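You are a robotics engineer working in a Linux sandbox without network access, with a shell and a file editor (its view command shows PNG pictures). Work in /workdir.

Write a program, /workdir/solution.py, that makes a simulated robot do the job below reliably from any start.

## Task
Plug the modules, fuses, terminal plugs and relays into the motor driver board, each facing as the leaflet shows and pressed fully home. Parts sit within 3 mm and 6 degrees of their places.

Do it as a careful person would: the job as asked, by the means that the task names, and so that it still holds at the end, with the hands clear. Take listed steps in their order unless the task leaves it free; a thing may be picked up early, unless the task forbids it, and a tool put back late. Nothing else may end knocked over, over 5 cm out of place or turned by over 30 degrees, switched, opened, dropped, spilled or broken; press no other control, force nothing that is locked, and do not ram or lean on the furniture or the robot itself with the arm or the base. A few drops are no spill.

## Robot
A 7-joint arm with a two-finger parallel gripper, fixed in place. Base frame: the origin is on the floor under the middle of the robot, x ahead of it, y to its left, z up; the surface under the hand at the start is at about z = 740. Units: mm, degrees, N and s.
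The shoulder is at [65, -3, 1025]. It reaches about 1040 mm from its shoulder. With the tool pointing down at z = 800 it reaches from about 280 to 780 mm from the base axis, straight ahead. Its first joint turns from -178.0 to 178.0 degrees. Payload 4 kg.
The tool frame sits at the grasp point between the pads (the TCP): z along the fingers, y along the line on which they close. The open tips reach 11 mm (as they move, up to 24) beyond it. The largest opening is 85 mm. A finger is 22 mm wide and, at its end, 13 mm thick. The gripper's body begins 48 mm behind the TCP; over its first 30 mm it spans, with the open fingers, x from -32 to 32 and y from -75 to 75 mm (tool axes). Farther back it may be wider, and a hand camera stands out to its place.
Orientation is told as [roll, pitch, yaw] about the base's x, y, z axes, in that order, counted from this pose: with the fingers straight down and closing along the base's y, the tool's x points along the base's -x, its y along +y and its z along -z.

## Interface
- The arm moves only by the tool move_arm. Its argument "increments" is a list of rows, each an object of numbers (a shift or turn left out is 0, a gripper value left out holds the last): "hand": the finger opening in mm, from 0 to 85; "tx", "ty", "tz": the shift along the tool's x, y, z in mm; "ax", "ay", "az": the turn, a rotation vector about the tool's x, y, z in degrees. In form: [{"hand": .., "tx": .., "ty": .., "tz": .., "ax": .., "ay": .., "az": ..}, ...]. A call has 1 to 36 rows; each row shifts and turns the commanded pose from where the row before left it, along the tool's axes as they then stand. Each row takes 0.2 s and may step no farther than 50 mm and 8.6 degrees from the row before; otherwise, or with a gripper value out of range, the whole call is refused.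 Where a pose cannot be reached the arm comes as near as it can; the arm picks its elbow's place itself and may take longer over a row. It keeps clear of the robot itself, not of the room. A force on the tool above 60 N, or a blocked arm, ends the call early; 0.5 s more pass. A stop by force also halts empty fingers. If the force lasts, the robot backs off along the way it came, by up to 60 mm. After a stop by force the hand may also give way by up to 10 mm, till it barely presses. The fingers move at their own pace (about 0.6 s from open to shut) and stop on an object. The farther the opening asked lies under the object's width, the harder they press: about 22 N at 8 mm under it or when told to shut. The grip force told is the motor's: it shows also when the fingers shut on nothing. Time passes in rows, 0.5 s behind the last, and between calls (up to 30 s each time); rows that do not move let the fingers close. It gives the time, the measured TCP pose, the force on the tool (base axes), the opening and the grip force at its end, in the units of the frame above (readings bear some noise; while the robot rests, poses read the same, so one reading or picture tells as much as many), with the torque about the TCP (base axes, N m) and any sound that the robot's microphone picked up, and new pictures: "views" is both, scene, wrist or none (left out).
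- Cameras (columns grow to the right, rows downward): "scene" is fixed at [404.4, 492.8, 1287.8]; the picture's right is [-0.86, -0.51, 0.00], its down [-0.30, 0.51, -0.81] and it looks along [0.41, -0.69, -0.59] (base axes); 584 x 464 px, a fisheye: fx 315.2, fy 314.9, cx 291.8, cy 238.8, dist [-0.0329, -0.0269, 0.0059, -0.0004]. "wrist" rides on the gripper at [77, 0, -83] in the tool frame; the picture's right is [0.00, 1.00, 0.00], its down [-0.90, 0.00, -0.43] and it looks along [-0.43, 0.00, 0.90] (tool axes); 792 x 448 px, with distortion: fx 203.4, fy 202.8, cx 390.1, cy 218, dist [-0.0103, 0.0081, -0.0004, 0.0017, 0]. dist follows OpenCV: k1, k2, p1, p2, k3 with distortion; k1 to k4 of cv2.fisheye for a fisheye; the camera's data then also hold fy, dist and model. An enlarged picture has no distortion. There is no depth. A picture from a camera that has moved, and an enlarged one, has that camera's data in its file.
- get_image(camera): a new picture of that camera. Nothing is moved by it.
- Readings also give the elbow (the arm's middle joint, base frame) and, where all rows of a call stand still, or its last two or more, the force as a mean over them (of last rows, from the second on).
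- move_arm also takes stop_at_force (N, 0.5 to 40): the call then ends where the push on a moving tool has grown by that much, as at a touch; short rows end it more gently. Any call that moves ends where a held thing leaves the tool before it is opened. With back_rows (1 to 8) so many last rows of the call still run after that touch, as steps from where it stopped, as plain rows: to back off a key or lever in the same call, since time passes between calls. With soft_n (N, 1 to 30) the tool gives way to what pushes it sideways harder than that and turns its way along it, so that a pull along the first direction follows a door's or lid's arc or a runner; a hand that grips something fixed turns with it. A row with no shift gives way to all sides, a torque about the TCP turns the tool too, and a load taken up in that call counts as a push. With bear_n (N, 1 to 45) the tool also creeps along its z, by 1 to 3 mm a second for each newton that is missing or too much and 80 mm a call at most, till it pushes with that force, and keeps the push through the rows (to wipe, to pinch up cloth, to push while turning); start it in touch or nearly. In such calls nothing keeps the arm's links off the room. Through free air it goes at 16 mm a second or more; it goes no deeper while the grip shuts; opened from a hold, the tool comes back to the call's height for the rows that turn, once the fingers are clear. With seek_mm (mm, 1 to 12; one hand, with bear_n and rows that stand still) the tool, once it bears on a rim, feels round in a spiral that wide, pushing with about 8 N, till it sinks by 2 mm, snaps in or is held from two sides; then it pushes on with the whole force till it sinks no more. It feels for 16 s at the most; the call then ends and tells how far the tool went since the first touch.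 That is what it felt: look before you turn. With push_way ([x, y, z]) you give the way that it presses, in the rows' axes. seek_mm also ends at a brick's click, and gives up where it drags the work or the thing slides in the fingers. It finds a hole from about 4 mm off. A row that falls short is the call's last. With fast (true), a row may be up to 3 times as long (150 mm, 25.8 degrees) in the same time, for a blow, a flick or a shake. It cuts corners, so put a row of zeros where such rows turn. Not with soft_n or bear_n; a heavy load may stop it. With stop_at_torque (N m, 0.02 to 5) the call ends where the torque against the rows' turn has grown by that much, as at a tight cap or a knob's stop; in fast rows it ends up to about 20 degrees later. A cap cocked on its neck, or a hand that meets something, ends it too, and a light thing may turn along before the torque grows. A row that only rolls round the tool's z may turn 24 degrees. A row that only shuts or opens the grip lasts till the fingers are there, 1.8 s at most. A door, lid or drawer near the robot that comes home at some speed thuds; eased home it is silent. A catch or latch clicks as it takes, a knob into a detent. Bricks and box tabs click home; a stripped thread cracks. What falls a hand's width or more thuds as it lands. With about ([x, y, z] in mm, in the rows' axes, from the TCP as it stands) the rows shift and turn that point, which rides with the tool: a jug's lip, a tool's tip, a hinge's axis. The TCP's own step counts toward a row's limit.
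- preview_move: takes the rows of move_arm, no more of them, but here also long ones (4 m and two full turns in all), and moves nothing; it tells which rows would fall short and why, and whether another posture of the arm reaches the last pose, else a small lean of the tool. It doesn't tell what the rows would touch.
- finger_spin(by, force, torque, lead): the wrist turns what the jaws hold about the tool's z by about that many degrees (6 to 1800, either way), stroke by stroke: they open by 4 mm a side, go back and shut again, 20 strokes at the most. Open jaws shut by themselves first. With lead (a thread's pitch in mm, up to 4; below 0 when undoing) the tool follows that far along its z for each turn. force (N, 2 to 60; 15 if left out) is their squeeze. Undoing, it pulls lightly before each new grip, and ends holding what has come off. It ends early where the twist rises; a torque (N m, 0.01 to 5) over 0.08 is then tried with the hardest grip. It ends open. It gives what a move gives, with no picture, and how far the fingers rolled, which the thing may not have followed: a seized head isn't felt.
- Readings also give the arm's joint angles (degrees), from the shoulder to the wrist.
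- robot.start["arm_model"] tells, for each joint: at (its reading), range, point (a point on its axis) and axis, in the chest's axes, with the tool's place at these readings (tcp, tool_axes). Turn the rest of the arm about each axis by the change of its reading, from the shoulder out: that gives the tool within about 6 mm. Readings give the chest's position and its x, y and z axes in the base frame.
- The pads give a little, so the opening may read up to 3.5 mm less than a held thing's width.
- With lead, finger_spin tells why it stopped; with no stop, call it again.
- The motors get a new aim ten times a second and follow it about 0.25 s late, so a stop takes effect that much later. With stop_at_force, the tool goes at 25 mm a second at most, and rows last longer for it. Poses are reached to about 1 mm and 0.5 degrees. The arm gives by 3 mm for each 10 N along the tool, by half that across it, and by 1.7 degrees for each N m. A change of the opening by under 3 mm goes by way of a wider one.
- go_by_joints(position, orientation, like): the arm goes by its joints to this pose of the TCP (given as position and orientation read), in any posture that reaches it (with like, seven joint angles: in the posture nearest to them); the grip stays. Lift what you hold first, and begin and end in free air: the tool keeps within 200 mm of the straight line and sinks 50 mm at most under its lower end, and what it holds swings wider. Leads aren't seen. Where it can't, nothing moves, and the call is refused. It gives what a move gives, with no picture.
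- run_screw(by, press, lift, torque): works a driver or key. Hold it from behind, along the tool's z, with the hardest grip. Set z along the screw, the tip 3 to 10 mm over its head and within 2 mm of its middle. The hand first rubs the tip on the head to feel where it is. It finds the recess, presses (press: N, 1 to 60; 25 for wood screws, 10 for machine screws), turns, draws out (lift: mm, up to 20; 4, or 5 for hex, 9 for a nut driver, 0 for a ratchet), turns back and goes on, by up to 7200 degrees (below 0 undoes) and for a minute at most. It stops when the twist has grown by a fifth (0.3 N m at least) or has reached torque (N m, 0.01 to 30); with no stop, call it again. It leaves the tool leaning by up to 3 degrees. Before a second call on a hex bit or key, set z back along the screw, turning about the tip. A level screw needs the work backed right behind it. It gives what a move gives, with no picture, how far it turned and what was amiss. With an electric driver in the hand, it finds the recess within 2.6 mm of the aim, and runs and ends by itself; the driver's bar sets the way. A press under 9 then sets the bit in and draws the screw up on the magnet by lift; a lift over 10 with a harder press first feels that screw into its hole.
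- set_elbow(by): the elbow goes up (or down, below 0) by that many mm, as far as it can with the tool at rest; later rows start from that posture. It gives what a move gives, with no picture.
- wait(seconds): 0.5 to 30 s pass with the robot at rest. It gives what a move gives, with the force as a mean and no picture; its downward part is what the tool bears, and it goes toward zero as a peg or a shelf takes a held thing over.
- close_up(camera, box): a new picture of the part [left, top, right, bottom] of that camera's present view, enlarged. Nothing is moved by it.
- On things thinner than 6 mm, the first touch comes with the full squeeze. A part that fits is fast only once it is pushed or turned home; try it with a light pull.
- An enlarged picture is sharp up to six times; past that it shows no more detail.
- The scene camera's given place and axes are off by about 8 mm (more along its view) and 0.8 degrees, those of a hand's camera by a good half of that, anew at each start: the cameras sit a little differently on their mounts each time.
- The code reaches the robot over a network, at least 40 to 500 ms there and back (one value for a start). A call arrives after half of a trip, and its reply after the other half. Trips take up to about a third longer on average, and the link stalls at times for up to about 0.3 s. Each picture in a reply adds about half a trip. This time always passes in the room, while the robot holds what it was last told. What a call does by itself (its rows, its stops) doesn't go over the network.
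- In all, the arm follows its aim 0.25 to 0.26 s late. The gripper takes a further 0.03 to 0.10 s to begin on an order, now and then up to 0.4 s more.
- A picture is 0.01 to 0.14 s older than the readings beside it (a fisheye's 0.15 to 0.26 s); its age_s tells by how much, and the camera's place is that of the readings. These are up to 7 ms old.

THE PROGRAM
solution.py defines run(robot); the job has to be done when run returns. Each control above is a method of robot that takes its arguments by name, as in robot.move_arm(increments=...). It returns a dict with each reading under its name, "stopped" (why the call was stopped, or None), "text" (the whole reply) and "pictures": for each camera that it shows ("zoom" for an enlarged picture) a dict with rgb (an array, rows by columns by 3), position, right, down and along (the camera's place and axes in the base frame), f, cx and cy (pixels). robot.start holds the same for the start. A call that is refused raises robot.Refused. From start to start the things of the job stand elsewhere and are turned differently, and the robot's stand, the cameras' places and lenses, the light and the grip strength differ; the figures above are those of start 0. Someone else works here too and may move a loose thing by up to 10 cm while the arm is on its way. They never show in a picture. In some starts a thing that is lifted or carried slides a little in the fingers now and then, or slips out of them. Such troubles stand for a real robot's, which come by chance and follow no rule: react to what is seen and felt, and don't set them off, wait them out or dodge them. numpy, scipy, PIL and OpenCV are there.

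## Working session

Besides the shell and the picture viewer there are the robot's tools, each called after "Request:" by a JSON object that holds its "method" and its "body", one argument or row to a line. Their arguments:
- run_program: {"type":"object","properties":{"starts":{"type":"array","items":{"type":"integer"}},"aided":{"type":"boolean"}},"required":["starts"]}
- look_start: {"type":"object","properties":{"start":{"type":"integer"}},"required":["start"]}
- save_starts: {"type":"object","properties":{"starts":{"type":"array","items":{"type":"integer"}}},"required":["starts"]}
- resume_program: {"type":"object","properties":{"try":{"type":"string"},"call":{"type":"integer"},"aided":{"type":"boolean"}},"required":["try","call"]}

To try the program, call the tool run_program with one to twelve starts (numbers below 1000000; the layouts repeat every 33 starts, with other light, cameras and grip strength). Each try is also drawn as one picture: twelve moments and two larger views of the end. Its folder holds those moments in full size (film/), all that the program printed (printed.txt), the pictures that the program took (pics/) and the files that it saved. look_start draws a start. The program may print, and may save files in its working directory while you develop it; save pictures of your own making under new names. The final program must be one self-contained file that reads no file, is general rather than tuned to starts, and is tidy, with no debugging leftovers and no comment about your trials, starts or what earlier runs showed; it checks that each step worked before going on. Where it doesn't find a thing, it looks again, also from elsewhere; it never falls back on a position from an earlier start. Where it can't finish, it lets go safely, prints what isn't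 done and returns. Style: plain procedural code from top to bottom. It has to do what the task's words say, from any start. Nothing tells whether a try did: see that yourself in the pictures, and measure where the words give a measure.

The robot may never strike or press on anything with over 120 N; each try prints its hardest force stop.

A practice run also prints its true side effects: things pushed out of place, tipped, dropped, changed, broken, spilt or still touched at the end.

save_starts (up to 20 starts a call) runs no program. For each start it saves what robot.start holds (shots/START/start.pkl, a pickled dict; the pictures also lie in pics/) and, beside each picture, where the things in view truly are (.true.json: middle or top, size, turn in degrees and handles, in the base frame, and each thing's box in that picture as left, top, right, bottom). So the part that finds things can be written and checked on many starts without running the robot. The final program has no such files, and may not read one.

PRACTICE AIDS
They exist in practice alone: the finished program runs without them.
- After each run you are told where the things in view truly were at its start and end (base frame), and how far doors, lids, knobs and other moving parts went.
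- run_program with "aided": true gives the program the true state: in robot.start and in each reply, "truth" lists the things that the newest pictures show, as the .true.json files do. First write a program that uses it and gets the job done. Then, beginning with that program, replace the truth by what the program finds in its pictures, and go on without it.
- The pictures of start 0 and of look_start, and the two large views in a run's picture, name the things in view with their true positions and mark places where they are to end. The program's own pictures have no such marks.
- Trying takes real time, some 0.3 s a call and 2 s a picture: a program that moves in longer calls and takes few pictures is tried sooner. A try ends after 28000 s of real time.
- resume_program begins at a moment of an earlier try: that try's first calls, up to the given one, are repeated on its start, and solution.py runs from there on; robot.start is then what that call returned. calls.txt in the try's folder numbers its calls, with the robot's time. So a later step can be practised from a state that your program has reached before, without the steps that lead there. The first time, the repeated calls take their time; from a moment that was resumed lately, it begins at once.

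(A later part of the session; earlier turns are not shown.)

```bash
cd /workdir; cat src/10_models* src/20_geometry*
```

```text
"""Plug the modules, fuses, terminal plugs and relays into the motor driver board.

The hand camera surveys the table and is calibrated on the board's print. Each part is then
located by fitting a box model to close views, gripped (and set down and gripped anew if it
lies awkwardly), measured in the fingers, felt into its socket, pressed home and inspected.
Units are mm, degrees and N. A pose is a 4 x 4 matrix in the robot's base frame.
"""
import itertools
from collections import Counter
from functools import lru_cache
from types import SimpleNamespace

import cv2
import numpy as np
from scipy.optimize import least_squares
from scipy.spatial import ConvexHull
from scipy.spatial.transform import Rotation

job = SimpleNamespace()  # the robot, its last readings and what is known of the table

# ---------------------------------------------------------------------------------------------
# What the things look like
# ---------------------------------------------------------------------------------------------

# Colours relative to the table top, in log units: mean (brightness, red - green, blue - green),
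# spread of these three, and how the last two follow the brightness.
COLOURS = {
    "table": (-0.08, 0.00, 0.00, 0.22, 0.020, 0.025, -0.04, 0.04),
    "tray": (-0.78, -0.09, 0.19, 0.22, 0.025, 0.030, -0.02, 0.04),
    "socket": (-1.00, -0.08, 0.17, 0.33, 0.040, 0.040, 0.00, 0.05),
    "board": (-0.85, -0.69, -0.13, 0.28, 0.170, 0.060, 0.64, 0.26),
    "plate": (-0.15, -0.09, 0.16, 0.32, 0.035, 0.030, 0.01, 0.08),
    "black": (-1.28, -0.04, 0.11, 0.33, 0.045, 0.075, -0.04, 0.10),
    "white": (0.27, -0.06, 0.12, 0.23, 0.025, 0.030, -0.04, 0.07),
    "orange": (-0.60, 0.43, -0.68, 0.35, 0.075, 0.230, -0.10, 0.28),
    "brown": (-0.44, 0.28, -0.40, 0.32, 0.065, 0.140, -0.10, 0.24),
    "red": (-0.61, 0.98, 0.07, 0.33, 0.250, 0.060, -0.44, 0.15),
    "grey": (-0.22, -0.08, 0.18, 0.32, 0.025, 0.030, -0.04, 0.07),
    "purple": (-1.00, 0.50, 1.00, 0.45, 0.170, 0.250, -0.14, -0.16),
    "green": (-0.64, -0.70, -0.34, 0.36, 0.140, 0.070, -0.05, 0.14),
    "gold": (-0.95, 0.14, -0.37, 0.45, 0.090, 0.250, -0.07, 0.04),
    "steel": (-0.10, -0.06, 0.12, 0.45, 0.055, 0.055, -0.04, 0.08),
}
COLOUR = {name: index for index, name in enumerate(COLOURS)}
ANY_COLOUR = len(COLOURS)


def box(x, y, length, width, low, high):
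    """The lowest and the highest corner of a box that is centred on (x, y)."""
    return [[x - length / 2, y - width / 2, low], [x + length / 2, y + width / 2, high]]


def corners(boxes):
    picks = np.array(list(itertools.product((0, 1), repeat=3)))
    return boxes[..., picks, np.arange(3)]


def model(pieces):
    """A model from (box, colour, edge radius) pieces; a radius of None marks unreliable edges."""
    boxes = np.array([piece[0] for piece in pieces], float)
    return SimpleNamespace(
        boxes=boxes,
        colours=np.array([COLOUR[piece[1]] for piece in pieces]),
        radii=np.array([np.nan if piece[2] is None else piece[2] for piece in pieces]),
        middle=(boxes[:, 0].min(0) + boxes[:, 1].max(0)) / 2)


def part_kind(sign, socket, grips, others, pieces, symmetric=False, press=None):
    """A kind of part. Its origin is where it meets the socket's top, its axes are the board's.

    Its sign is a colour and about how much of it shows from afar. The fingers may close on the
    `grips` boxes; with the `others` they make up its solid shape. `press` is the opening with
    which the fingertips press it home and the height at which they meet it.
    """
    kind = model(pieces)
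    (kind.colour, kind.area), kind.socket, kind.symmetric = sign, socket, symmetric
    kind.grips = np.array(grips, float)
    kind.solid = np.array(grips + others, float)
    kind.hull = corners(kind.solid).reshape(-1, 3)
    kind.pin_length = -kind.solid[:, 0, 2].min()
    kind.press = press or (0, kind.solid[:, 1, 2].max())
    return kind


def headers(count, spacing, height):
    """The solid pin rows and the visible pieces of a module's two pin headers."""
    rows = [box(0, y, count * 2.54 - 1.9, 0.64, -6, 0) for y in (-spacing, spacing)]
    pieces = [(box(0, y, count * 2.54, 2.5, 0, height), "black", 0) for y in (-spacing, spacing)]
    pieces += [(box((i - (count - 1) / 2) * 2.54, y, 0.64, 0.64, -6, 0), "gold", None)
               for y in (-spacing, spacing) for i in range(count)]
    return rows, pieces


def processor():
    rows, pieces = headers(15, 7.62, 2.4)
    pieces += [(box(0, 0, 45, 18, 2.4, 3.8), "white", 0),
               (box(19, 0, 8.9, 7.7, 3.8, 7.75), "grey", 0.4),
               (box(-17.5, 0, 5.6, 7.2, 3.8, 6.4), "black", 0.3),
               (box(-8, 0, 3.3, 5.7, 3.8, 5.9), "red", 0.3),
               (box(3, 0, 7.5, 2.5, 3.8, 4.8), "black", None),
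               (box(3, 0, 2.5, 7.5, 3.8, 4.8), "black", None),
               (box(3, 0, 5, 5, 3.8, 4.8), "black", None)]
    return part_kind(("white", 730), "processor", [box(0, 0, 45, 18, 0, 4)],
                     rows + [box(19, 0, 7, 7.7, 4, 7.8), box(-13, 0, 14, 7, 4, 6.3)], pieces,
                     press=(10, 3.8))


DIGITS = np.array([(x, 0, 11.55) for x in (-18.6, -6.87, 4.87, 16.6)])
DOT = np.array([5.55, -6.7, 0])  # from the middle of a digit; only the dots show the facing


def display():
    rows, pieces = headers(6, 7.62, 3)
    body = box(0, 0, 49.9, 18.9, 3, 11.5)
    pieces.append((body, "black", 0))
    for x in DIGITS[:, 0]:
        pieces += [(box(x, y, 5, 1.3, 11.5, 11.55), "white", 0) for y in (-6.6, 0, 6.6)]
        pieces += [(box(x + dx, y, 1.3, 5, 11.5, 11.55), "white", 0)
                   for dx in (-3.3, 3.3) for y in (-3.3, 3.3)]
        pieces.append((box(x + DOT[0], DOT[1], 1.6, 1.6, 11.5, 11.55), "white", None))
    return part_kind(("black", 600), "display", [body], rows + [box(0, 0, 15.2, 17.7, 0, 3)], pieces)


def driver():
    rows, pieces = headers(8, 6.35, 2.4)
    heat_sink = box(2.5, 0, 11.5, 9.5, 4, 16.3)
    pieces += [(box(0, 0, 20.3, 15.35, 2.4, 4), "purple", 0), (heat_sink, "purple", 0),
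               (box(-7, 0, 3.3, 3.3, 4, 5.4), "white", None)]
    return part_kind(("purple", 330), "driver", [heat_sink, box(0, 0, 20.3, 15.35, 0, 4)], rows,
                     pieces)


def fuse(colour):
    pieces = [(box(0, 0, 18.35, 3.85, 0, 10.2), colour, 0.4),
              (box(0, 0, 18.95, 5.1, 10.2, 12.3), colour, 0.4)]
    pieces += [(box(x, 0, 5.1, 0.8, -6.4, 0), "steel", 0) for x in (-4.65, 4.65)]
    return part_kind((colour, 265), "fuse", [box(0, 0, 18.7, 4, 0, 12.3)],
                     [box(0, 0, 18.7, 5.1, 10.2, 12.3), box(0, 0, 14.4, 0.8, -6.5, 0)],
                     pieces, symmetric=True)


def plug(ways, socket):
    body = box(0, -2.05, ways * 5.06, 13.9, 0, 11.95)
    shank = box(0, 0, ways * 5.08 - 0.85, 6.55, -8, 0)
    pieces = [(body, "green", 0.7), (shank, "green", 0.2)]
    for x in (np.arange(ways) - (ways - 1) / 2) * 5.08:
        pieces += [(box(x, -9, 3.2, 0.2, 3, 8), "black", 0),
                   (box(x, -0.8, 2.5, 2.5, 11.95, 12.2), "steel", None)]
    return part_kind(("green", 113 * ways), socket, [body], [shank], pieces)


def relay():
    pieces = [(box(0, 0, 21.35, 27.75, 3.55, 34.9), "orange", 0.9),
              (box(0, 0, 21.25, 27.7, 0, 3.55), "black", 0),
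              (box(0, 9, 18.1, 6.8, 34.9, 34.92), "white", 0)]
    pieces += [(box(x, y, 3.9, 0.8, -7, 0), "steel", 0)
               for x, y in ((-5.6, -8), (0, -8), (5.6, -8), (-2.8, 8), (2.8, 8))]
    return part_kind(("orange", 800), "relay", [box(0, 0, 21.5, 27.8, 0, 35)],
                     [box(0, -8, 15, 0.8, -7, 0), box(0, 8, 9.5, 0.8, -7, 0)], pieces)


KINDS = {
    "processor module": processor(), "display module": display(), "stepper driver": driver(),
    "grey fuse": fuse("grey"), "brown fuse": fuse("brown"), "red fuse": fuse("red"),
    "wide plug": plug(4, "wide"), "narrow plug": plug(2, "narrow"), "relay": relay(),
}

# The board's frame: origin in the middle of its top face, x along its print, y towards the relays.
# The places are in the order of the leaflet's steps.
PLACES = [
    ("PROCESSOR", "processor module", 55, -4), ("DISPLAY", "display module", 55, 56),
    ("DRIVER 1", "stepper driver", -105, -4), ("DRIVER 2", "stepper driver", -55, -4),
    ("DRIVER 3", "stepper driver", -5, -4),
    ("FUSE 2 A", "grey fuse", 115, 56), ("FUSE 5 A", "brown fuse", 115, -4),
    ("FUSE 10 A", "red fuse", 115, -58),
    ("MOTOR 1", "wide plug", -105, -58), ("MOTOR 2", "wide plug", -55, -58),
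    ("MOTOR 3", "wide plug", -5, -58), ("12 V IN", "narrow plug", 55, -58),
    ("RELAY 1", "relay", -105, 56), ("RELAY 2", "relay", -55, 56), ("RELAY 3", "relay", -5, 56),
]
# Length, width and height of each socket, then length and width of the outline printed round it.
SOCKETS = {
    "processor": (42.55, 20.5, 8.5, 46.14, 24.14), "display": (20, 20.5, 8.5, 23.7, 24.13),
    "driver": (24.5, 18, 8.5, 28.16, 21.8), "fuse": (22, 8, 11, 25.56, 11.73),
    "wide": (24.5, 11.5, 11, 28.12, 15.3), "narrow": (14.5, 11.5, 11, 18.1, 15.3),
    "relay": (24, 30, 12, 27.67, 33.9),
}
# The empty holders on the two trays beside the board.
HOLDERS = [
    ("relay", -315, 55), ("driver", -270, 55), ("processor", -210, 55), ("driver", -315, 0),
    ("fuse", -270, 0), ("relay", -225, 0), ("fuse", -315, -55), ("wide", -270, -55),
    ("narrow", -225, -55), ("display", 235, 55), ("relay", 310, 55), ("driver", 220, 0),
    ("wide", 310, 0), ("wide", 220, -55), ("fuse", 285, -55),
]
BOARD_HEIGHT = 13.6
TABLE_GUESS = 740.0
TALLEST_PART = 45  # over the table; the hand travels above this, in case a part has been moved


def fixture():
    """The board on its base plate with the trays beside it, lowest pieces first."""
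    low, deck = -BOARD_HEIGHT, 4 - BOARD_HEIGHT
    pieces = [(box(-270, 0, 190, 170, low, deck), "tray", None),
              (box(265, 0, 160, 170, low, deck), "tray", None),
              (box(0, 0, 310, 192, low, deck), "plate", None),
              (box(0, 0, 280, 180, -1.6, 0), "board", None)]
    pieces += [(box(x, y, 7, 7, deck, deck + 0.5), "steel", None)
               for x in (-358.5, -181, 191, 338.5) for y in (-79, 79)]
    pieces += [(box(x, y, *SOCKETS[socket][:2], deck, deck + 10.2), "socket", None)
               for socket, x, y in HOLDERS]
    pieces += [(box(x, 22, 7, 7, 0, 6.5), "steel", None) for x in (-130, -80, -30)]
    for _, name, x, y in PLACES:
        length, width, height = SOCKETS[KINDS[name].socket][:3]
        colour = "green" if KINDS[name].colour == "green" else "socket"
        pieces.append((box(x, y, length, width, 0, height), colour, None))
    return model(pieces)


FIXTURE = fixture()

# The leaflet's frame: origin in the middle of its foot edge, y to its back.
LEAFLET_WIDTH, LEAFLET_LENGTH, LEAFLET_LEAN, LEAFLET_DEPTH = 420, 297, 27, 193

# The hand, in tool axes; the fingers come on top of these boxes.
FINGER_WIDTH, FINGER_THICKNESS, FINGER_LENGTH = 22, 13, 38
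HAND = np.array([
    box(0, 0, 16, 150, -92, -30), box(0, 0, 64, 150, -78, -48), box(0, 0, 80, 80, -340, -78),
    box(-41, 0, 28, 38, -120, -82), box(63, 0, 50, 34, -120, -80), box(93, 0, 10, 34, -112, -90),
    box(60, 0, 44, 90, -160, -130)], float)

CAMERA_PLACE = np.array([77.0, 0, -83])

# The arm: upper arm, forearm and wrist-to-TCP lengths, and the joint angles that it may take.
UPPER_ARM, FOREARM, WRIST = 420.8, 314.4, 309.5
JOINT_LIMITS = np.array([170, 120, 170, 141, 78, 113, 166])


# ---------------------------------------------------------------------------------------------
# Poses, rays, collisions and reach
# ---------------------------------------------------------------------------------------------

UP = np.array([0.0, 0.0, 1.0])
TOOL_DOWN = np.diag([-1.0, 1.0, -1.0])


def turn(axis, degrees):
    """The rotation matrix (or stack of them) about the x, y or z axis."""
    vector = np.radians(np.asarray(degrees, float))[..., None] * np.eye(3)["xyz".index(axis)]
    return Rotation.from_rotvec(vector).as_matrix()


def make_pose(axes=np.eye(3), position=(0, 0, 0)):
    axes, position = np.asarray(axes, float), np.asarray(position, float)
    pose = np.zeros(np.broadcast_shapes(axes.shape[:-2], position.shape[:-1]) + (4, 4))
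    pose[..., :3, :3], pose[..., :3, 3], pose[..., 3, 3] = axes, position, 1
    return pose


def inverse(pose):
    axes = np.swapaxes(pose[..., :3, :3], -1, -2)
    return make_pose(axes, -(axes @ pose[..., :3, 3:])[..., 0])


def shifted(pose, offset):
    return make_pose(pose[..., :3, :3], pose[..., :3, 3] + offset)


def place(pose, points):
    """Points given in a pose's frame, in the base frame."""
    return points @ pose[:3, :3].T + pose[:3, 3]


def place_many(poses, points):
    return points @ np.swapaxes(poses[:, :3, :3], 1, 2) + poses[:, None, :3, 3]


def twisted(pose, pivot, twist):
    """A pose turned about its own point `pivot` by twist[:3] (radians), then shifted by twist[3:]."""
    axes = Rotation.from_rotvec(twist[..., :3]).as_matrix() @ pose[..., :3, :3]
    return make_pose(axes, pose[..., :3, 3] + (pose[..., :3, :3] - axes) @ pivot + twist[..., 3:])


def difference(pose, other, pivot=np.zeros(3)):
    """The twist that takes `pose` to `other`."""
    rotation = Rotation.from_matrix(other[:3, :3] @ pose[:3, :3].T).as_rotvec()
    return np.r_[rotation, place(other, pivot) - place(pose, pivot)]


def apart(pose, other, pivot=np.zeros(3)):
    """The distance and the angle between two poses."""
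    twist = difference(pose, other, pivot)
    return np.linalg.norm(twist[3:]), np.degrees(np.linalg.norm(twist[:3]))


def unit(vectors):
    return vectors / np.maximum(np.linalg.norm(vectors, axis=-1, keepdims=True), 1e-9)


def levelled(pose, pivot, down):
    """A pose tipped about its own point `pivot` until its own direction `down` points down."""
    axis = np.cross(pose[:3, :3] @ down, -UP)
    angle = np.arctan2(np.linalg.norm(axis), -(pose[:3, :3] @ down)[2])
    return twisted(pose, pivot, np.r_[unit(axis + [1e-7, 0, 0]) * angle, 0, 0, 0])


def cast(boxes, origin, rays):
    """Where rays first meet the boxes: distance in ray lengths, box (-1 for none), face axis."""
    steps = (1 / np.where(abs(rays) < 1e-9, 1e-9, rays)).astype(np.float32)
    origin = np.broadcast_to(origin, rays.shape).astype(np.float32)
    boxes = boxes.astype(np.float32)
    entries, leave = [], np.inf
    for axis in range(3):
        low = (boxes[:, 0, axis] - origin[:, axis, None]) * steps[:, axis, None]
        high = (boxes[:, 1, axis] - origin[:, axis, None]) * steps[:, axis, None]
        entries.append(np.minimum(low, high))
        leave = np.minimum(leave, np.maximum(low, high))
    enter = np.maximum(np.maximum(entries[0], entries[1]), entries[2])
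    enter[(enter > leave) | (leave < 0)] = np.inf
    rows, first = np.arange(len(rays)), enter.argmin(1)
    distance = enter[rows, first]
    face = np.argmax([entry[rows, first] for entry in entries], axis=0)
    return distance, np.where(np.isfinite(distance), first, -1), face


def hidden(bodies, eye, points):
    """Which points lie behind one of the (pose, boxes) bodies, seen from `eye`."""
    behind = np.zeros(len(points), bool)
    for pose, boxes in bodies:
        back = inverse(pose)
        origin = place(back, eye)
        rays = place(back, points) - origin
        behind |= (1 - cast(boxes, origin, rays)[0]) * np.linalg.norm(rays, axis=1) > 0.8
    return behind


def oriented(poses, boxes):
    """Centres, axes and half sizes of boxes (B, or P x B) at P poses, as flat arrays."""
    poses = poses.reshape(-1, 4, 4)
    boxes = np.broadcast_to(boxes, (len(poses),) + boxes.shape[-3:])
    centres = np.einsum("pij,pbj->pbi", poses[:, :3, :3], boxes.mean(2)) + poses[:, None, :3, 3]
    halves = (boxes[:, :, 1] - boxes[:, :, 0]) / 2
    axes = np.repeat(poses[:, :3, :3], boxes.shape[1], axis=0)
    return centres.reshape(-1, 3), axes, halves.reshape(-1, 3)


def clearance(poses, boxes, bodies, enough=6.0):
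    """For each pose, the least gap (up to `enough`) between its boxes and the (pose, boxes) bodies."""
    centres, axes, halves = oriented(poses, boxes)
    extents = np.einsum("nij,nj->ni", abs(axes), halves) + enough
    low, high = (centres - extents).T.copy(), (centres + extents).T.copy()
    lowest, highest = low.min(1), high.max(1)
    gaps = np.full(len(centres), float(enough))
    following, last = [1, 2, 0], [2, 0, 1]
    for body in bodies:
        for centre, frame, half in zip(*oriented(*body)):
            start, end = centre - abs(frame) @ half, centre + abs(frame) @ half
            if (start > highest).any() or (end < lowest).any():
                continue
            near = np.flatnonzero(((low < end[:, None]) & (high > start[:, None])).all(0))
            if not len(near):
                continue
            own = halves[near]
            cos = np.swapaxes(axes[near], 1, 2) @ frame
            size = abs(cos)
            offset = np.einsum("nji,nj->ni", axes[near], centre - centres[near])
            own_faces = abs(offset) - own - size @ half
            its_faces = (abs(np.einsum("nij,ni->nj", cos, offset)) - half
                         - np.einsum("nij,ni->nj", size, own))
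            crossings = (abs(offset[:, last, None] * cos[:, following]
                             - offset[:, following, None] * cos[:, last])
                         - own[:, following, None] * size[:, last]
                         - own[:, last, None] * size[:, following]
                         - half[following] * size[:, :, last] - half[last] * size[:, :, following])
            sines = np.sqrt(np.maximum(1 - cos ** 2, 1e-9))
            crossings = np.where(sines > 0.1, crossings / sines, -np.inf)
            gap = np.max([own_faces.max(1), its_faces.max(1), crossings.max((1, 2))], axis=0)
            gaps[near] = np.minimum(gaps[near], gap)
    return gaps.reshape(-1, boxes.shape[-3]).min(1)


def tip_reach(opening):
    """How far the fingertips stand beyond the TCP; they swing out as the fingers shut."""
    return 24 - 57.15 + np.sqrt(57.15 ** 2 - (np.asarray(opening) / 2 - 5) ** 2)


def finger_boxes(inner, outer):
    """The room that the two fingers take between two openings (arrays give one pair for each)."""
    inner, outer = np.broadcast_arrays(np.asarray(inner, float), np.asarray(outer, float))
    side = np.full(inner.shape, FINGER_WIDTH / 2)
    back, tip = tip_reach(outer) - FINGER_LENGTH, tip_reach(inner)
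    near, far = inner / 2, outer / 2 + FINGER_THICKNESS
    boxes = np.array([[[-side, near, back], [side, far, tip]],
                      [[-side, -far, back], [side, -near, tip]]])
    return np.moveaxis(boxes, (0, 1, 2), (-3, -2, -1))


def hand_boxes(opening):
    """The hand behind its fingers."""
    knuckles = box(0, 0, 38, opening + 64, -48, tip_reach(opening) - 34)
    return np.r_[[knuckles], HAND]


def joint_angles(poses, roll):
    """Joint angles for TCP poses with the upper arm rolled by `roll`, and which are within limits."""
    axes = poses[:, :3, :3]
    roll = np.broadcast_to(np.asarray(roll, float), len(poses))
    wrist = poses[:, :3, 3] - WRIST * axes[:, :, 2] - job.shoulder
    cosine = ((wrist ** 2).sum(1) - UPPER_ARM ** 2 - FOREARM ** 2) / (2 * UPPER_ARM * FOREARM)
    elbow = np.degrees(np.arccos(np.clip(cosine, -1, 1)))
    forearm = turn("z", -roll) @ turn("y", elbow)
    arm = UPPER_ARM * UP + FOREARM * forearm[:, :, 2]
    spare = wrist[:, 0] ** 2 + wrist[:, 1] ** 2 - arm[:, 1] ** 2
    radius = np.sqrt(np.maximum(spare, 1))
    pan = np.degrees(np.arctan2(wrist[:, 1], wrist[:, 0]) - np.arctan2(arm[:, 1], radius))
    lift = np.degrees(np.arctan2(radius, wrist[:, 2]) - np.arctan2(arm[:, 0], arm[:, 2]))
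    rest = np.swapaxes(turn("z", pan) @ turn("y", lift) @ forearm, 1, 2) @ axes @ turn("z", 180)
    bend = np.where(rest[:, 0, 2] < 0, -1, 1)  # the wrist bends either way rather than wind up
    angles = np.c_[pan, lift, roll, elbow,
                   -np.degrees(np.arctan2(bend * rest[:, 1, 2], bend * rest[:, 0, 2])),
                   bend * np.degrees(np.arccos(np.clip(rest[:, 2, 2], -1, 1))),
                   -np.degrees(np.arctan2(bend * rest[:, 2, 1], -bend * rest[:, 2, 0]))]
    return angles, (abs(angles) < JOINT_LIMITS).all(1) & (elbow > 18) & (spare > 130 ** 2)


def posture(poses):
    """The easiest joint angles for each TCP pose, and their strain (infinite if out of reach)."""
    best, strain = np.zeros((len(poses), 7)), np.full(len(poses), np.inf)
    for roll in (0, 15, -15, 35, -35, 55, -55):
        todo = np.flatnonzero(strain > abs(roll) / 35)
        if not len(todo):
            break
        angles, fine = joint_angles(poses[todo], roll)
        room = np.c_[JOINT_LIMITS - abs(angles), angles[:, 3] - 18].min(1)
        cost = abs(roll) / 35 + (angles[:, 4] / 80) ** 2 + np.clip(1 - room / 12, 0, 1)
        cost[~fine] = np.inf
        better = cost < strain[todo]
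        best[todo[better]], strain[todo[better]] = angles[better], cost[better]
    return best, strain


@lru_cache(maxsize=None)
def rests(name):
    """The ways in which a part can lie: its direction that points down, and the tip it takes to fall."""
    kind = KINDS[name]
    volumes = np.prod(kind.solid[:, 1] - kind.solid[:, 0], axis=1)
    weight = volumes @ kind.solid.mean(1) / volumes.sum()
    found = []
    for plane in np.unique(ConvexHull(kind.hull).equations.round(6), axis=0):
        down, across = plane[:3], np.linalg.svd(plane[None, :3])[2][1:]
        feet = kind.hull[abs(kind.hull @ down + plane[3]) < 0.01]
        margin = -ConvexHull((feet - weight) @ across.T).equations[:, 2].max()
        if margin > 0:
            found.append((down, np.degrees(np.arctan2(margin, -plane[3] - weight @ down))))
    return found


def twins(name, pose):
    """The poses in which a part is the same as at this one."""
    return [pose, pose @ make_pose(turn("z", 180))] if KINDS[name].symmetric else [pose]


def rest_of(name, pose):
    """The number of the way to lie that is nearest to a pose."""
    return int(np.argmin([pose[2, :3] @ down for down, _ in rests(name)]))


@lru_cache(maxsize=None)
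def relief():
    """The fixture's height over the table in millimetre cells, with the board in the middle."""
    heights = np.zeros((241, 801), np.float32)
    for low, high in FIXTURE.boxes:
        left, near, right, far = np.round(np.r_[low[:2] + [401, 121], high[:2] + [400, 120]]).astype(int)
        heights[near:far, left:right] = high[2] + BOARD_HEIGHT
    return heights


def lookup(image, pixels):
    """The image's values at the nearest pixels."""
    columns = np.clip(pixels[..., 0] + 0.5, 0, image.shape[1] - 1).astype(int)
    rows = np.clip(pixels[..., 1] + 0.5, 0, image.shape[0] - 1).astype(int)
    return image[rows, columns]


def above_ground(points):
    """How high points are over the table or the fixture."""
    cells = place(inverse(job.board), points)[..., :2] + [400, 120]
    return points[..., 2] - job.table - lookup(relief(), cells)


def table_body(raised=0):
    return make_pose(), np.array([box(600, 0, 1600, 2400, job.table - 100, job.table + raised)])


def leaflet_bodies():
    """The leaning sheet and the stand behind it."""
    sheet = box(0, 6, LEAFLET_WIDTH + 8, 20, 0, LEAFLET_LENGTH + 4)
    stand = box(0, LEAFLET_DEPTH / 2, LEAFLET_WIDTH + 8, LEAFLET_DEPTH + 4, 0, 5)
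    return [(job.leaflet @ make_pose(turn("x", -LEAFLET_LEAN)), np.array([sheet])),
            (job.leaflet, np.array([stand]))]


def part_body(part):
    return part.pose, KINDS[part.name].solid


def middle_of(part):
    return place(part.pose, KINDS[part.name].middle)


def surroundings(but=None):
    """All that the hand must keep clear of, as (pose, boxes) bodies."""
    bodies = [table_body()]
    if job.board is not None:
        bodies.append((job.board, FIXTURE.boxes))
    if job.leaflet is not None:
        bodies += leaflet_bodies()
    return bodies + [part_body(part) for part in job.loose + job.fitted if part is not but]
```

```bash
cd /workdir; cat src/30_vision*
```

```text
# ---------------------------------------------------------------------------------------------
# Pictures, and fitting models to them
# ---------------------------------------------------------------------------------------------

PALETTE = np.array(list(COLOURS.values()), np.float32)
CLEAR_LEAD = 70  # the lead in merit at which a fit is trusted to face the right way
NEAR_REACHES, FAR_REACHES = (10, 7, 5, 3, 3), (26, 18, 12, 7, 5, 3, 3)  # pixels to search for edges


def mounted(camera, error):
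    """A camera pose corrected by the error of its mount (rotation vector, shift)."""
    return camera @ make_pose(Rotation.from_rotvec(error[:3]).as_matrix(), error[3:])


def camera_pose(picture):
    axes = np.array([picture["right"], picture["down"], picture["along"]]).T
    return make_pose(Rotation.from_matrix(axes).as_matrix(), picture["position"])


def make_view(picture):
    """A picture with its camera's pose, freed of the steady offset between that and the TCP's."""
    told = camera_pose(picture)
    job.offsets.append(told[:3, 3] - place(job.tool, CAMERA_PLACE))
    told = shifted(told, -np.mean(job.offsets, axis=0))
    return SimpleNamespace(
        rgb=cv2.GaussianBlur(np.asarray(picture["rgb"], np.float32), (0, 0), 0.6),
        told=told, camera=mounted(told, job.mount_error), focal=float(picture["f"]),
        centre=np.array([picture["cx"], picture["cy"]], float),
        tool=job.tool, opening=job.reading["opening"], backdrop=None)


def look(point, span):
    """An enlarged picture of the hand camera round a point, `span` mm high."""
    lens = job.lens
    x, y, depth = place(inverse(job.tool @ job.mount), np.asarray(point, float))
    zoom = np.clip(lens.size[1] * depth / (lens.focal * span), 1, 6)
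    half = lens.size / (2 * zoom)
    middle = np.clip(lens.centre + lens.focal * np.array([x, y]) / depth, half, lens.size - half)
    frame = [int(round(value)) for value in np.r_[middle - half, middle + half]]
    reply = job.robot.close_up(camera="wrist", box=frame)
    return make_view(reply["pictures"]["zoom"])


def project(view, points, camera=None):
    camera = view.camera if camera is None else camera
    local = (points - camera[:3, 3]) @ camera[:3, :3]
    return local[..., :2] / np.maximum(local[..., 2:], 1) * view.focal + view.centre


def pixel_rays(view, pixels):
    """Rays through pixels, each as long as one unit of depth."""
    local = np.c_[(pixels - view.centre) / view.focal, np.ones(len(pixels))]
    return local @ view.camera[:3, :3].T


def on_level(view, pixels, height):
    rays, eye = pixel_rays(view, pixels), view.camera[:3, 3]
    return eye + rays * (height - eye[2]) / np.minimum(rays[:, 2:], -1e-3)


def pixels_per_mm(view, point):
    return view.focal / max(place(inverse(view.camera), point)[2], 20)


def inside(view, pixels, margin=0):
    size = np.array(view.rgb.shape[1::-1])
    return ((pixels >= margin) & (pixels <= size - 1 - margin)).all(-1)


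def tones(rgb):
    """Brightness, red - green and blue - green, in log units relative to the table top."""
    logs = np.log((rgb + 8) / (job.table_colour + 8)).astype(np.float32)
    return logs.mean(-1), logs[..., 0] - logs[..., 1], logs[..., 2] - logs[..., 1]


def likeness(tone, colour):
    """The log likelihood of tones under a colour (or an array of colours), floored at zero."""
    model_ = np.moveaxis(PALETTE[np.minimum(colour, ANY_COLOUR - 1)], -1, 0)
    bright = tone[0] - model_[0]
    distance = ((bright / model_[3]) ** 2
                + ((tone[1] - model_[1] - model_[6] * bright) / model_[4]) ** 2
                + ((tone[2] - model_[2] - model_[7] * bright) / model_[5]) ** 2)
    density = 4 / (model_[3] * model_[4] * model_[5]) * (1 + distance / 6) ** -4.5
    return np.log1p(density)


def paint_backdrop(view, but=None):
    """Note for each pixel the colour expected there without the part `but`."""
    view.backdrop = np.full(view.rgb.shape[:2], COLOUR["table"], np.uint8)
    shapes = []
    if job.leaflet is not None:
        shapes.append((np.vstack([place(pose, corners(boxes[0]))
                                  for pose, boxes in leaflet_bodies()]), ANY_COLOUR))
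    if job.board is not None:
        shapes += zip(place(job.board, corners(FIXTURE.boxes)), FIXTURE.colours)
    others = [part for part in job.loose + job.fitted if part is not but]
    for part in others:
        shapes += [(points, ANY_COLOUR) for points in place(part.pose, corners(part_body(part)[1]))]
    fingers = finger_boxes(view.opening, view.opening)
    links = fingers + [[-4, -4, -22], [4, 4, -32]]
    shapes += [(points, ANY_COLOUR) for points in place(view.tool, corners(np.r_[fingers, links]))]
    for points, colour in shapes:
        if place(inverse(view.camera), points)[:, 2].max() > 20:
            outline = cv2.convexHull(np.clip(project(view, points), -3e4, 3e4).astype(np.int32))
            cv2.fillConvexPoly(view.backdrop, outline, int(colour))
    view.blockers = [part_body(part) for part in others] + [(view.tool, fingers)]
    if job.board is not None:
        view.blockers.append((job.board, FIXTURE.boxes))


def evidence(view, colours, slack, shrink=1):
    """For each colour a map of how much better it explains the pixels than the backdrop does.

    The backdrop may be off by `slack` pixels; the maps are smaller by the factor `shrink`.
    """
    size = (view.rgb.shape[1] // shrink, view.rgb.shape[0] // shrink)
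    rgb = view.rgb[:size[1] * shrink, :size[0] * shrink]
    tone = tones(cv2.resize(rgb, size, interpolation=cv2.INTER_AREA))
    backdrop = view.backdrop[shrink // 2::shrink, shrink // 2::shrink][:size[1], :size[0]]
    kernel = np.ones((2 * int(round(slack / shrink)) + 1,) * 2, np.uint8)
    expected, shaded = np.zeros((2,) + backdrop.shape, np.float32)
    for colour in np.unique(backdrop[backdrop != ANY_COLOUR]):
        where = cv2.dilate((backdrop == colour).astype(np.uint8), kernel) > 0
        bright, *hue = (values[where] for values in tone)
        expected[where] = np.maximum(expected[where], likeness([bright, *hue], colour))
        lit = np.maximum(bright, PALETTE[colour, 0])
        shaded[where] = np.maximum(shaded[where], likeness([lit, *hue], colour))
    maps = {}
    for colour in colours:
        own = likeness(tone, colour)
        most = np.clip(own - shaded, 0, 2.2) + 0.8  # what may be a shadow counts for little
        maps[colour] = np.clip(own - expected, -3, most) * (backdrop != ANY_COLOUR)
    return maps


@lru_cache(maxsize=None)
def silhouettes(name):
    """What a kind of part shows to each of many directions: sample points, colours and area."""
    kind, count, samples = KINDS[name], 500, 200
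    heights = 1 - (2 * np.arange(count) + 1) / count
    angles = np.arange(count) * np.pi * (3 - np.sqrt(5))
    directions = np.c_[np.c_[np.cos(angles), np.sin(angles)] * np.sqrt(1 - heights ** 2)[:, None],
                       heights]
    lattice = (np.arange(700)[:, None] * np.array([0.7548777, 0.5698403]) + 0.5) % 1
    hull = corners(kind.boxes).reshape(-1, 3)
    points, colours, areas = [], [], []
    for direction in directions:
        across = unit(np.eye(3)[0] - direction[0] * direction)
        plane = np.array([across, np.cross(direction, across)])
        low, span = (hull @ plane.T).min(0), np.ptp(hull @ plane.T, axis=0)
        origins = (low + lattice * span) @ plane + 100 * direction
        distance, piece, _ = cast(kind.boxes, origins, np.tile(-direction, (len(origins), 1)))
        hits = np.flatnonzero(piece >= 0)
        areas.append(span.prod() * len(hits) / len(origins))
        hits = np.resize(hits, samples)
        points.append(origins[hits] - distance[hits, None] * direction)
        colours.append(kind.colours[piece[hits]])
    return directions, np.array(points, np.float32), np.array(colours), np.array(areas)


def rough_scorer(name, views, point, slack=0.0):
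    """A function that scores many poses of a part by the colours within `slack` mm of their own."""
    kind = KINDS[name]
    directions, points, colours, areas = silhouettes(name)
    shades, layers = np.unique(colours, return_inverse=True)
    layers = layers.reshape(colours.shape)
    body = edge_points(kind.grips, 9)[0]
    prepared = []
    for view in views:
        scale = pixels_per_mm(view, point)
        shrink = max(1, int(scale / 2.2))
        maps = evidence(view, shades, 0.8 * scale, shrink)
        kernel = np.ones((2 * int(round(slack * scale / shrink)) + 1,) * 2, np.uint8)
        stack = np.array([np.pad(cv2.GaussianBlur(cv2.dilate(maps[shade], kernel), (0, 0),
                                                  (0.45 + slack / 2) * scale / shrink), 1)
                          for shade in shades])
        lens = np.diag([view.focal / shrink, view.focal / shrink, 1])
        lens[:2, 2] = (view.centre + 0.5) / shrink + 1
        prepared.append((view.camera[:3, 3], lens @ inverse(view.camera)[:3], stack))

    def score(poses):
        middles = poses[:, :3, :3] @ kind.middle + poses[:, :3, 3]
        total = np.zeros(len(poses))
        for eye, projection, stack in prepared:
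            side = (np.einsum("pji,pj->pi", poses[:, :3, :3], eye - middles) @ directions.T).argmax(1)
            matrix = (projection @ poses).astype(np.float32)
            image = matrix[:, :, :3] @ np.swapaxes(points[side], 1, 2) + matrix[:, :, 3:]
            columns = np.clip(image[:, 0] / image[:, 2], 0, stack.shape[2] - 1).astype(int)
            rows = np.clip(image[:, 1] / image[:, 2], 0, stack.shape[1] - 1).astype(int)
            total += stack[layers[side], rows, columns].mean(1) * areas[side]
        lowest = np.minimum((poses[:, 2, :3] @ kind.hull.T).min(1) + poses[:, 2, 3] - job.table,
                            above_ground(place_many(poses, body)).min(1))
        return total / len(views) + 40 * np.minimum(lowest + 1.5, 0)

    return score


def climb(score, poses, pivot, stages, freedom=np.eye(6)):
    """Improve poses by random steps; a stage is (poses kept, rounds, turn, shift).

    The columns of `freedom` are the twists that the steps are made of.
    """
    values = score(poses)
    for keep, rounds, angle, shift in stages:
        order = np.argsort(-values)[:keep]
        poses, values = poses[order], values[order]
        rows, tries = np.arange(len(poses)), 8
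        for _ in range(rounds):
            steps = job.random.normal(size=(len(poses) * tries, 6))
            steps *= np.repeat([np.radians(angle), shift], 3)
            steps *= job.random.uniform(0.2, 1, (len(steps), 1))
            trials = twisted(np.repeat(poses, tries, axis=0), pivot, steps @ freedom.T)
            scores = score(trials)
            best = rows * tries + scores.reshape(-1, tries).argmax(1)
            better = scores[best] > values
            poses[better], values[better] = trials[best[better]], scores[best[better]]
    order = np.argsort(-values)
    return poses[order], values[order]


def edge_points(boxes, spacing):
    """Points along the longer edges of boxes, with each one's box and the direction of its edge."""
    points, owners, directions = [], [], []
    for owner, (low, high) in enumerate(boxes):
        for axis in np.flatnonzero(high - low > 1.5):
            length = high[axis] - low[axis] - 1
            count = max(1, int(length / spacing))
            values = [[a, b] if b - a > 0.1 else [b] for a, b in zip(low, high)]
            values[axis] = low[axis] + 0.5 + length * (np.arange(count) + 0.5) / count
            for point in itertools.product(*values):
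                points.append(point)
                owners.append(owner)
                directions.append(np.eye(3)[axis])
    return np.array(points), np.array(owners), np.array(directions)


@lru_cache(maxsize=None)
def part_edges(name):
    kind = KINDS[name]
    sharp = np.flatnonzero(np.isfinite(kind.radii))
    points, owners, along = edge_points(kind.boxes[sharp], 1.4 if name == "relay" else 1.0)
    return points, sharp[owners], along


def image_normals(view, points, along):
    """The pixels of edge points, and the normals of the edges in the picture."""
    pixels = project(view, points)
    tangents = unit(project(view, points + 0.1 * along) - pixels)
    return pixels, np.c_[tangents[:, 1], -tangents[:, 0]]


def profiles(image, pixels, normals, reach):
    """The image's values on short lines across edges."""
    steps = np.arange(-reach, reach + 1)[None, :, None]
    total = 0
    for aside in (-1.5, 0, 1.5):
        starts = pixels + aside * np.c_[-normals[:, 1], normals[:, 0]]
        grid = (starts[:, None] + steps * normals[:, None]).astype(np.float32)
        total = total + cv2.remap(image, grid[..., 0], grid[..., 1], cv2.INTER_LINEAR,
                                  borderMode=cv2.BORDER_REPLICATE)
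    return total / 3


def best_peaks(signal, merit):
    """For each row, the peak of `signal` with most merit: its offset from the middle, and that merit."""
    peaks = (signal[:, 1:-1] >= signal[:, :-2]) & (signal[:, 1:-1] >= signal[:, 2:])
    merit = peaks * merit[:, 1:-1]
    rows, index = np.arange(len(signal)), merit.argmax(1) + 1
    before, at, after = signal[rows, index - 1], signal[rows, index], signal[rows, index + 1]
    fraction = np.clip(0.5 * (before - after) / np.minimum(before - 2 * at + after, -1e-6), -1, 1)
    return index + fraction - (signal.shape[1] - 1) / 2, merit.max(1)


def find_edges(name, pose, view, reach):
    """Match a part's visible edges in a view: their points, normals, pixel offsets and weights."""
    kind = KINDS[name]
    local, owners, along = part_edges(name)
    eye = view.camera[:3, 3]
    origin = place(inverse(pose), eye)
    rays = local - origin
    ranges = np.linalg.norm(rays, axis=1)
    crosswise = np.cross(unit(rays), along)
    seen = (1 - np.minimum(cast(kind.boxes, origin, rays)[0], 1)) * ranges < 0.15
    seen &= np.linalg.norm(crosswise, axis=1) > 0.25
    seen &= inside(view, project(view, place(pose, local)), reach + 5)
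    seen[seen] = ~hidden(view.blockers, eye, place(pose, local[seen]))
    points, owners, crosswise = place(pose, local[seen]), owners[seen], unit(crosswise[seen])
    pixels, normals = image_normals(view, points, along[seen] @ pose[:3, :3].T)
    pieces, faces, colours = [], [], []
    for side in (-1, 1):
        rays = pixel_rays(view, pixels + 1.2 * side * normals) @ pose[:3, :3]
        _, piece, face = cast(kind.boxes, origin, rays)
        behind = lookup(view.backdrop, pixels + 4 * side * normals)
        pieces.append(piece)
        faces.append(face)
        colours.append(np.where(piece >= 0, kind.colours[piece], behind))
    outline = (pieces[0] < 0) != (pieces[1] < 0)
    crease = (faces[0] != faces[1]) & (kind.radii[owners] < 0.3) & (pieces[0] >= 0)
    keep = outline | crease | (colours[0] != colours[1])
    if not keep.any():
        return points[keep], normals[keep], np.zeros(0), np.zeros(0)
    lines = profiles(view.rgb, pixels[keep], normals[keep], reach + 3)
    slope = np.linalg.norm(lines[:, 4:-2] - lines[:, 2:-4], axis=2)
    contrast = np.linalg.norm(np.log((lines[:, 4:-2] + 15) / (lines[:, 2:-4] + 15)), axis=2)
    tone = tones(lines)
    first, second = (np.where(colour[keep, None] == ANY_COLOUR, 2.5,
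                              likeness(tone, colour[keep, None])) for colour in colours)
    first_better = np.clip(first - second, -2, 2)
    step = (first_better[:, :-6] + first_better[:, 1:-5]
            - first_better[:, 5:-1] - first_better[:, 6:])
    nearness = np.exp(-0.5 * (np.arange(-reach, reach + 1) / (0.7 * reach)) ** 2)
    offsets, merit = best_peaks(slope, np.minimum(contrast, 0.4) * nearness / (1 + np.exp(-step / 2)))
    rounded = (kind.radii[owners] * (abs(crosswise).sum(1) - 1) * view.focal / ranges[seen]
               * ((pieces[0] == owners).astype(int) - (pieces[1] == owners)))
    weights = np.clip((merit - 0.02) / 0.1, 0, 1)
    return points[keep], normals[keep], offsets + rounded[keep], weights


def fit_edges(name, pose, views, reaches=NEAR_REACHES, prior=None):
    """Refine a pose on the edges in the views; also gives the share of the edges that agree.

    A prior is a pose and the stiffness (6 x 6) with which the fit is drawn towards it.
    """
    middle = KINDS[name].middle
    anchor, stiffness = prior or (pose, np.diag([10.0] * 3 + [0.05] * 3))
    agreement = 0.0
    for reach in reaches:
        rows, offsets, weights = [], [], []
        for view in views:
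            points, normals, offset, weight = find_edges(name, pose, view, reach)
            local = place(inverse(view.camera), points)
            gradient = np.c_[normals, -(normals * local[:, :2]).sum(1) / local[:, 2]]
            gradient = (gradient * view.focal / local[:, 2:]) @ view.camera[:3, :3].T
            rows.append(np.c_[np.cross(points - place(pose, middle), gradient), gradient])
            offsets.append(offset)
            weights.append(weight)
        rows, offsets, weights = np.vstack(rows), np.concatenate(offsets), np.concatenate(weights)
        if len(rows) < 10:
            return pose, 0.0
        pull, twist = difference(pose, anchor, middle), np.zeros(6)
        for tolerance in np.geomspace(reach / 2, max(0.7, reach / 5), 5):
            trust = 0.2 * weights / (1 + ((offsets - rows @ twist) / tolerance) ** 2)
            twist = np.linalg.solve(rows.T @ (rows * trust[:, None]) + stiffness,
                                    rows.T @ (trust * offsets) + stiffness @ pull)
        pose = twisted(pose, middle, twist)
        agreement = np.mean((abs(offsets - rows @ twist) < 1.2) & (weights > 0.1))
    return pose, agreement


def fine_scores(name, poses, views, doubt=3.0):
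    """For each pose, the colour evidence summed over the area that it shows, and that area.

    A wrong colour counts against a pose up to `doubt`, but not on faces seen at a glance: they mirror.
    """
    kind = KINDS[name]
    scores, areas = np.zeros(len(poses)), np.zeros(len(poses))
    for view in views:
        scale = pixels_per_mm(view, place(poses[0], kind.middle))
        maps = evidence(view, np.unique(kind.colours), 0.6 * scale)
        eye, stride = view.camera[:3, 3], max(1, int(scale * 0.45))
        for index, pose in enumerate(poses):
            outline = project(view, place(pose, corners(kind.boxes).reshape(-1, 3)))
            low, high = (np.clip(bound, 0, np.array(view.rgb.shape[1::-1]) - 1).astype(int)
                         for bound in (outline.min(0), outline.max(0)))
            low -= low % stride
            pixels = np.mgrid[low[0]:high[0] + 1:stride, low[1]:high[1] + 1:stride].reshape(2, -1).T
            rays = pixel_rays(view, pixels)
            own_rays = rays @ pose[:3, :3]
            depth, piece, face = cast(kind.boxes, place(inverse(pose), eye), own_rays)
            cosines = abs(unit(own_rays)[np.arange(len(rays)), face])
            floors = -doubt * np.clip((cosines - 0.3) / 0.2, 0, 1)
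            shown = piece >= 0
            shown[shown] = ~hidden(view.blockers, eye, eye + rays[shown] * depth[shown, None])
            cell = (stride / scale) ** 2 / len(views)
            for colour, values in maps.items():
                mine = shown & (kind.colours[piece] == colour)
                scores[index] += np.maximum(lookup(values, pixels[mine]), floors[mine]).sum() * cell
            areas[index] += shown.sum() * cell
    return scores, areas


def edge_support(name, pose, view):
    """The length of the picture's edges that a pose explains, less a share of those that it misses."""
    points, normals, offsets, weights = find_edges(name, pose, view, 3)
    agree = (abs(offsets) < 1.2) & (weights > 0.1)
    pixels = (project(view, points) + offsets[:, None] * normals)[agree]
    cell = 1.4 * pixels_per_mm(view, pose[:3, 3])
    crowding = np.maximum(1 - np.linalg.norm(pixels[:, None] - pixels, axis=2) / cell, 0).sum(1)
    return 1.4 * ((0.5 + weights[agree] / 2) / crowding).sum() - 0.3 * (~agree).sum()


def distinct(name, poses, count):
    """The first `count` poses that differ from one another."""
    kind, chosen = KINDS[name], []
    for pose in poses:
        gaps = [apart(twin, other, kind.middle) for twin in twins(name, pose) for other in chosen]
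        if all(distance > 4 or angle > 20 for distance, angle in gaps):
            chosen.append(pose)
        if len(chosen) == count:
            break
    return chosen


def dots_shown(pose, views):
    """From 1 if a display's dots are where this pose has them to -1 if they are opposite."""
    contrasts = [0.0]
    for view in views:
        eye = view.camera[:3, 3]
        points = place(pose, np.r_[DIGITS + DOT, DIGITS - DOT, DIGITS, DIGITS + [0, 3.3, 0]])
        pixels = project(view, points)
        seen = (inside(view, pixels, 2) & ~hidden(view.blockers, eye, points)).reshape(4, -1).all(0)
        if seen.any() and unit(eye - pose[:3, 3]) @ pose[:3, 2] > 0.3:
            dot, opposite, bar, gap = lookup(view.rgb, pixels).mean(1).reshape(4, -1)[:, seen].mean(1)
            if bar > 1.15 * gap + 4:
                contrasts.append(np.clip((dot - opposite) / (bar - gap), -1, 1))
    return max(contrasts) + min(contrasts)


def rate_fits(name, fits, views):
    """The (pose, agreement) fits with how well their colours match and their merits, best first."""
    scores, areas = fine_scores(name, [pose for pose, _ in fits], views)
    rated = []
    for (pose, agreement), score, area in zip(fits, scores, areas):
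        merit = score + 0.5 * areas.max() * agreement
        if name == "display module":
            merit += 250 * dots_shown(pose, views)
        rated.append(SimpleNamespace(name=name, pose=pose, agreement=agreement, merit=merit,
                                     match=score / max(area, 1)))
    return sorted(rated, key=lambda fit: -fit.merit)


def half_turned(name, pose):
    """The poses in which a part has about the same outline, but faces the other way."""
    kind = KINDS[name]
    pivots = [kind.middle, kind.grips[0].mean(0)] + [DIGITS.mean(0)] * (name == "display module")
    return [pose @ make_pose(turn("z", 180), 2 * pivot * [1, 1, 0])
            for pivot in np.unique(np.round(pivots, 1) * [1, 1, 0], axis=0)]


def facing_lead(fit, views):
    """How much more merit a fit has than the same part facing the other way."""
    if KINDS[fit.name].symmetric:
        return CLEAR_LEAD
    rivals = [fit_edges(fit.name, pose, views) for pose in half_turned(fit.name, fit.pose)]
    rated = rate_fits(fit.name, [(fit.pose, fit.agreement)] + rivals, views)
    own = next(other.merit for other in rated if other.pose is fit.pose)
    return own - max(other.merit for other in rated if other.pose is not fit.pose)


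def best_fit(name, poses, views):
    """Refine candidate poses and give the best, with its lead over those that differ from it."""
    fits = [fit_edges(name, pose, views) for pose in poses]
    fits += [fit_edges(name, pose, views, FAR_REACHES) for pose, agreement in fits[:3]
             if agreement < 0.6]
    if not KINDS[name].symmetric:
        fits += [fit_edges(name, pose, views)
                 for pose in half_turned(name, rate_fits(name, fits, views)[0].pose)]
    best, *others = rate_fits(name, fits, views)
    rivals = [fit.merit for fit in others if len(distinct(name, [best.pose, fit.pose], 2)) > 1]
    best.lead = best.merit - max(rivals, default=-1e3)
    return best


def settle(fit, views):
    """Lay a fitted part flat on its support, if it nearly is and the views bear that out."""
    kind = KINDS[fit.name]
    down, _ = rests(fit.name)[rest_of(fit.name, fit.pose)]
    pose = levelled(fit.pose, kind.middle, down)
    gap = above_ground(place(pose, edge_points(kind.solid, 2)[0])).min()
    if apart(pose, fit.pose)[1] < 25 and abs(gap) < 2.5:
        pose = shifted(pose, -gap * UP)
        stiffness = np.diag([1e6, 1e6, 10, 0.05, 0.05, 300])
        pose, agreement = fit_edges(fit.name, pose, views, (7, 5, 3, 3), (pose, stiffness))
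        if agreement > 0.85 * fit.agreement:
            fit.pose, fit.agreement = pose, agreement
    return fit


def search_pose(name, views, point, spread, guesses=()):
    """The best pose of a part that lies in any way within about `spread` mm of a point."""
    middle = KINDS[name].middle
    quarter_turns = Rotation.create_group("O").as_matrix()
    level = turn("z", job.random.uniform(0, 360, 2400)) @ np.tile(quarter_turns, (100, 1, 1))
    axes = np.r_[level, Rotation.from_quat(job.random.normal(size=(2400, 4))).as_matrix()]
    points = point + job.random.normal(size=(len(axes), 3)) * spread * np.array([1, 1, 0.6])
    poses, _ = climb(rough_scorer(name, views, point, 1.0), make_pose(axes, points - axes @ middle),
                     middle, [(300, 2, 14, 4), (150, 3, 10, 3)])
    score = rough_scorer(name, views, point)
    poses, _ = climb(score, poses, middle, [(120, 3, 10, 2), (40, 8, 6, 1.2)])
    seeds = np.array(distinct(name, poses, 2))
    flips = make_pose(quarter_turns, middle - quarter_turns @ middle)
    poses, _ = climb(score, np.r_[poses[:10], (seeds[:, None] @ flips).reshape(-1, 4, 4)], middle,
                     [(58, 6, 6, 2), (30, 10, 4, 0.9), (20, 10, 2, 0.4)])
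    return settle(best_fit(name, [*guesses, *distinct(name, poses, 5)], views), views)
```

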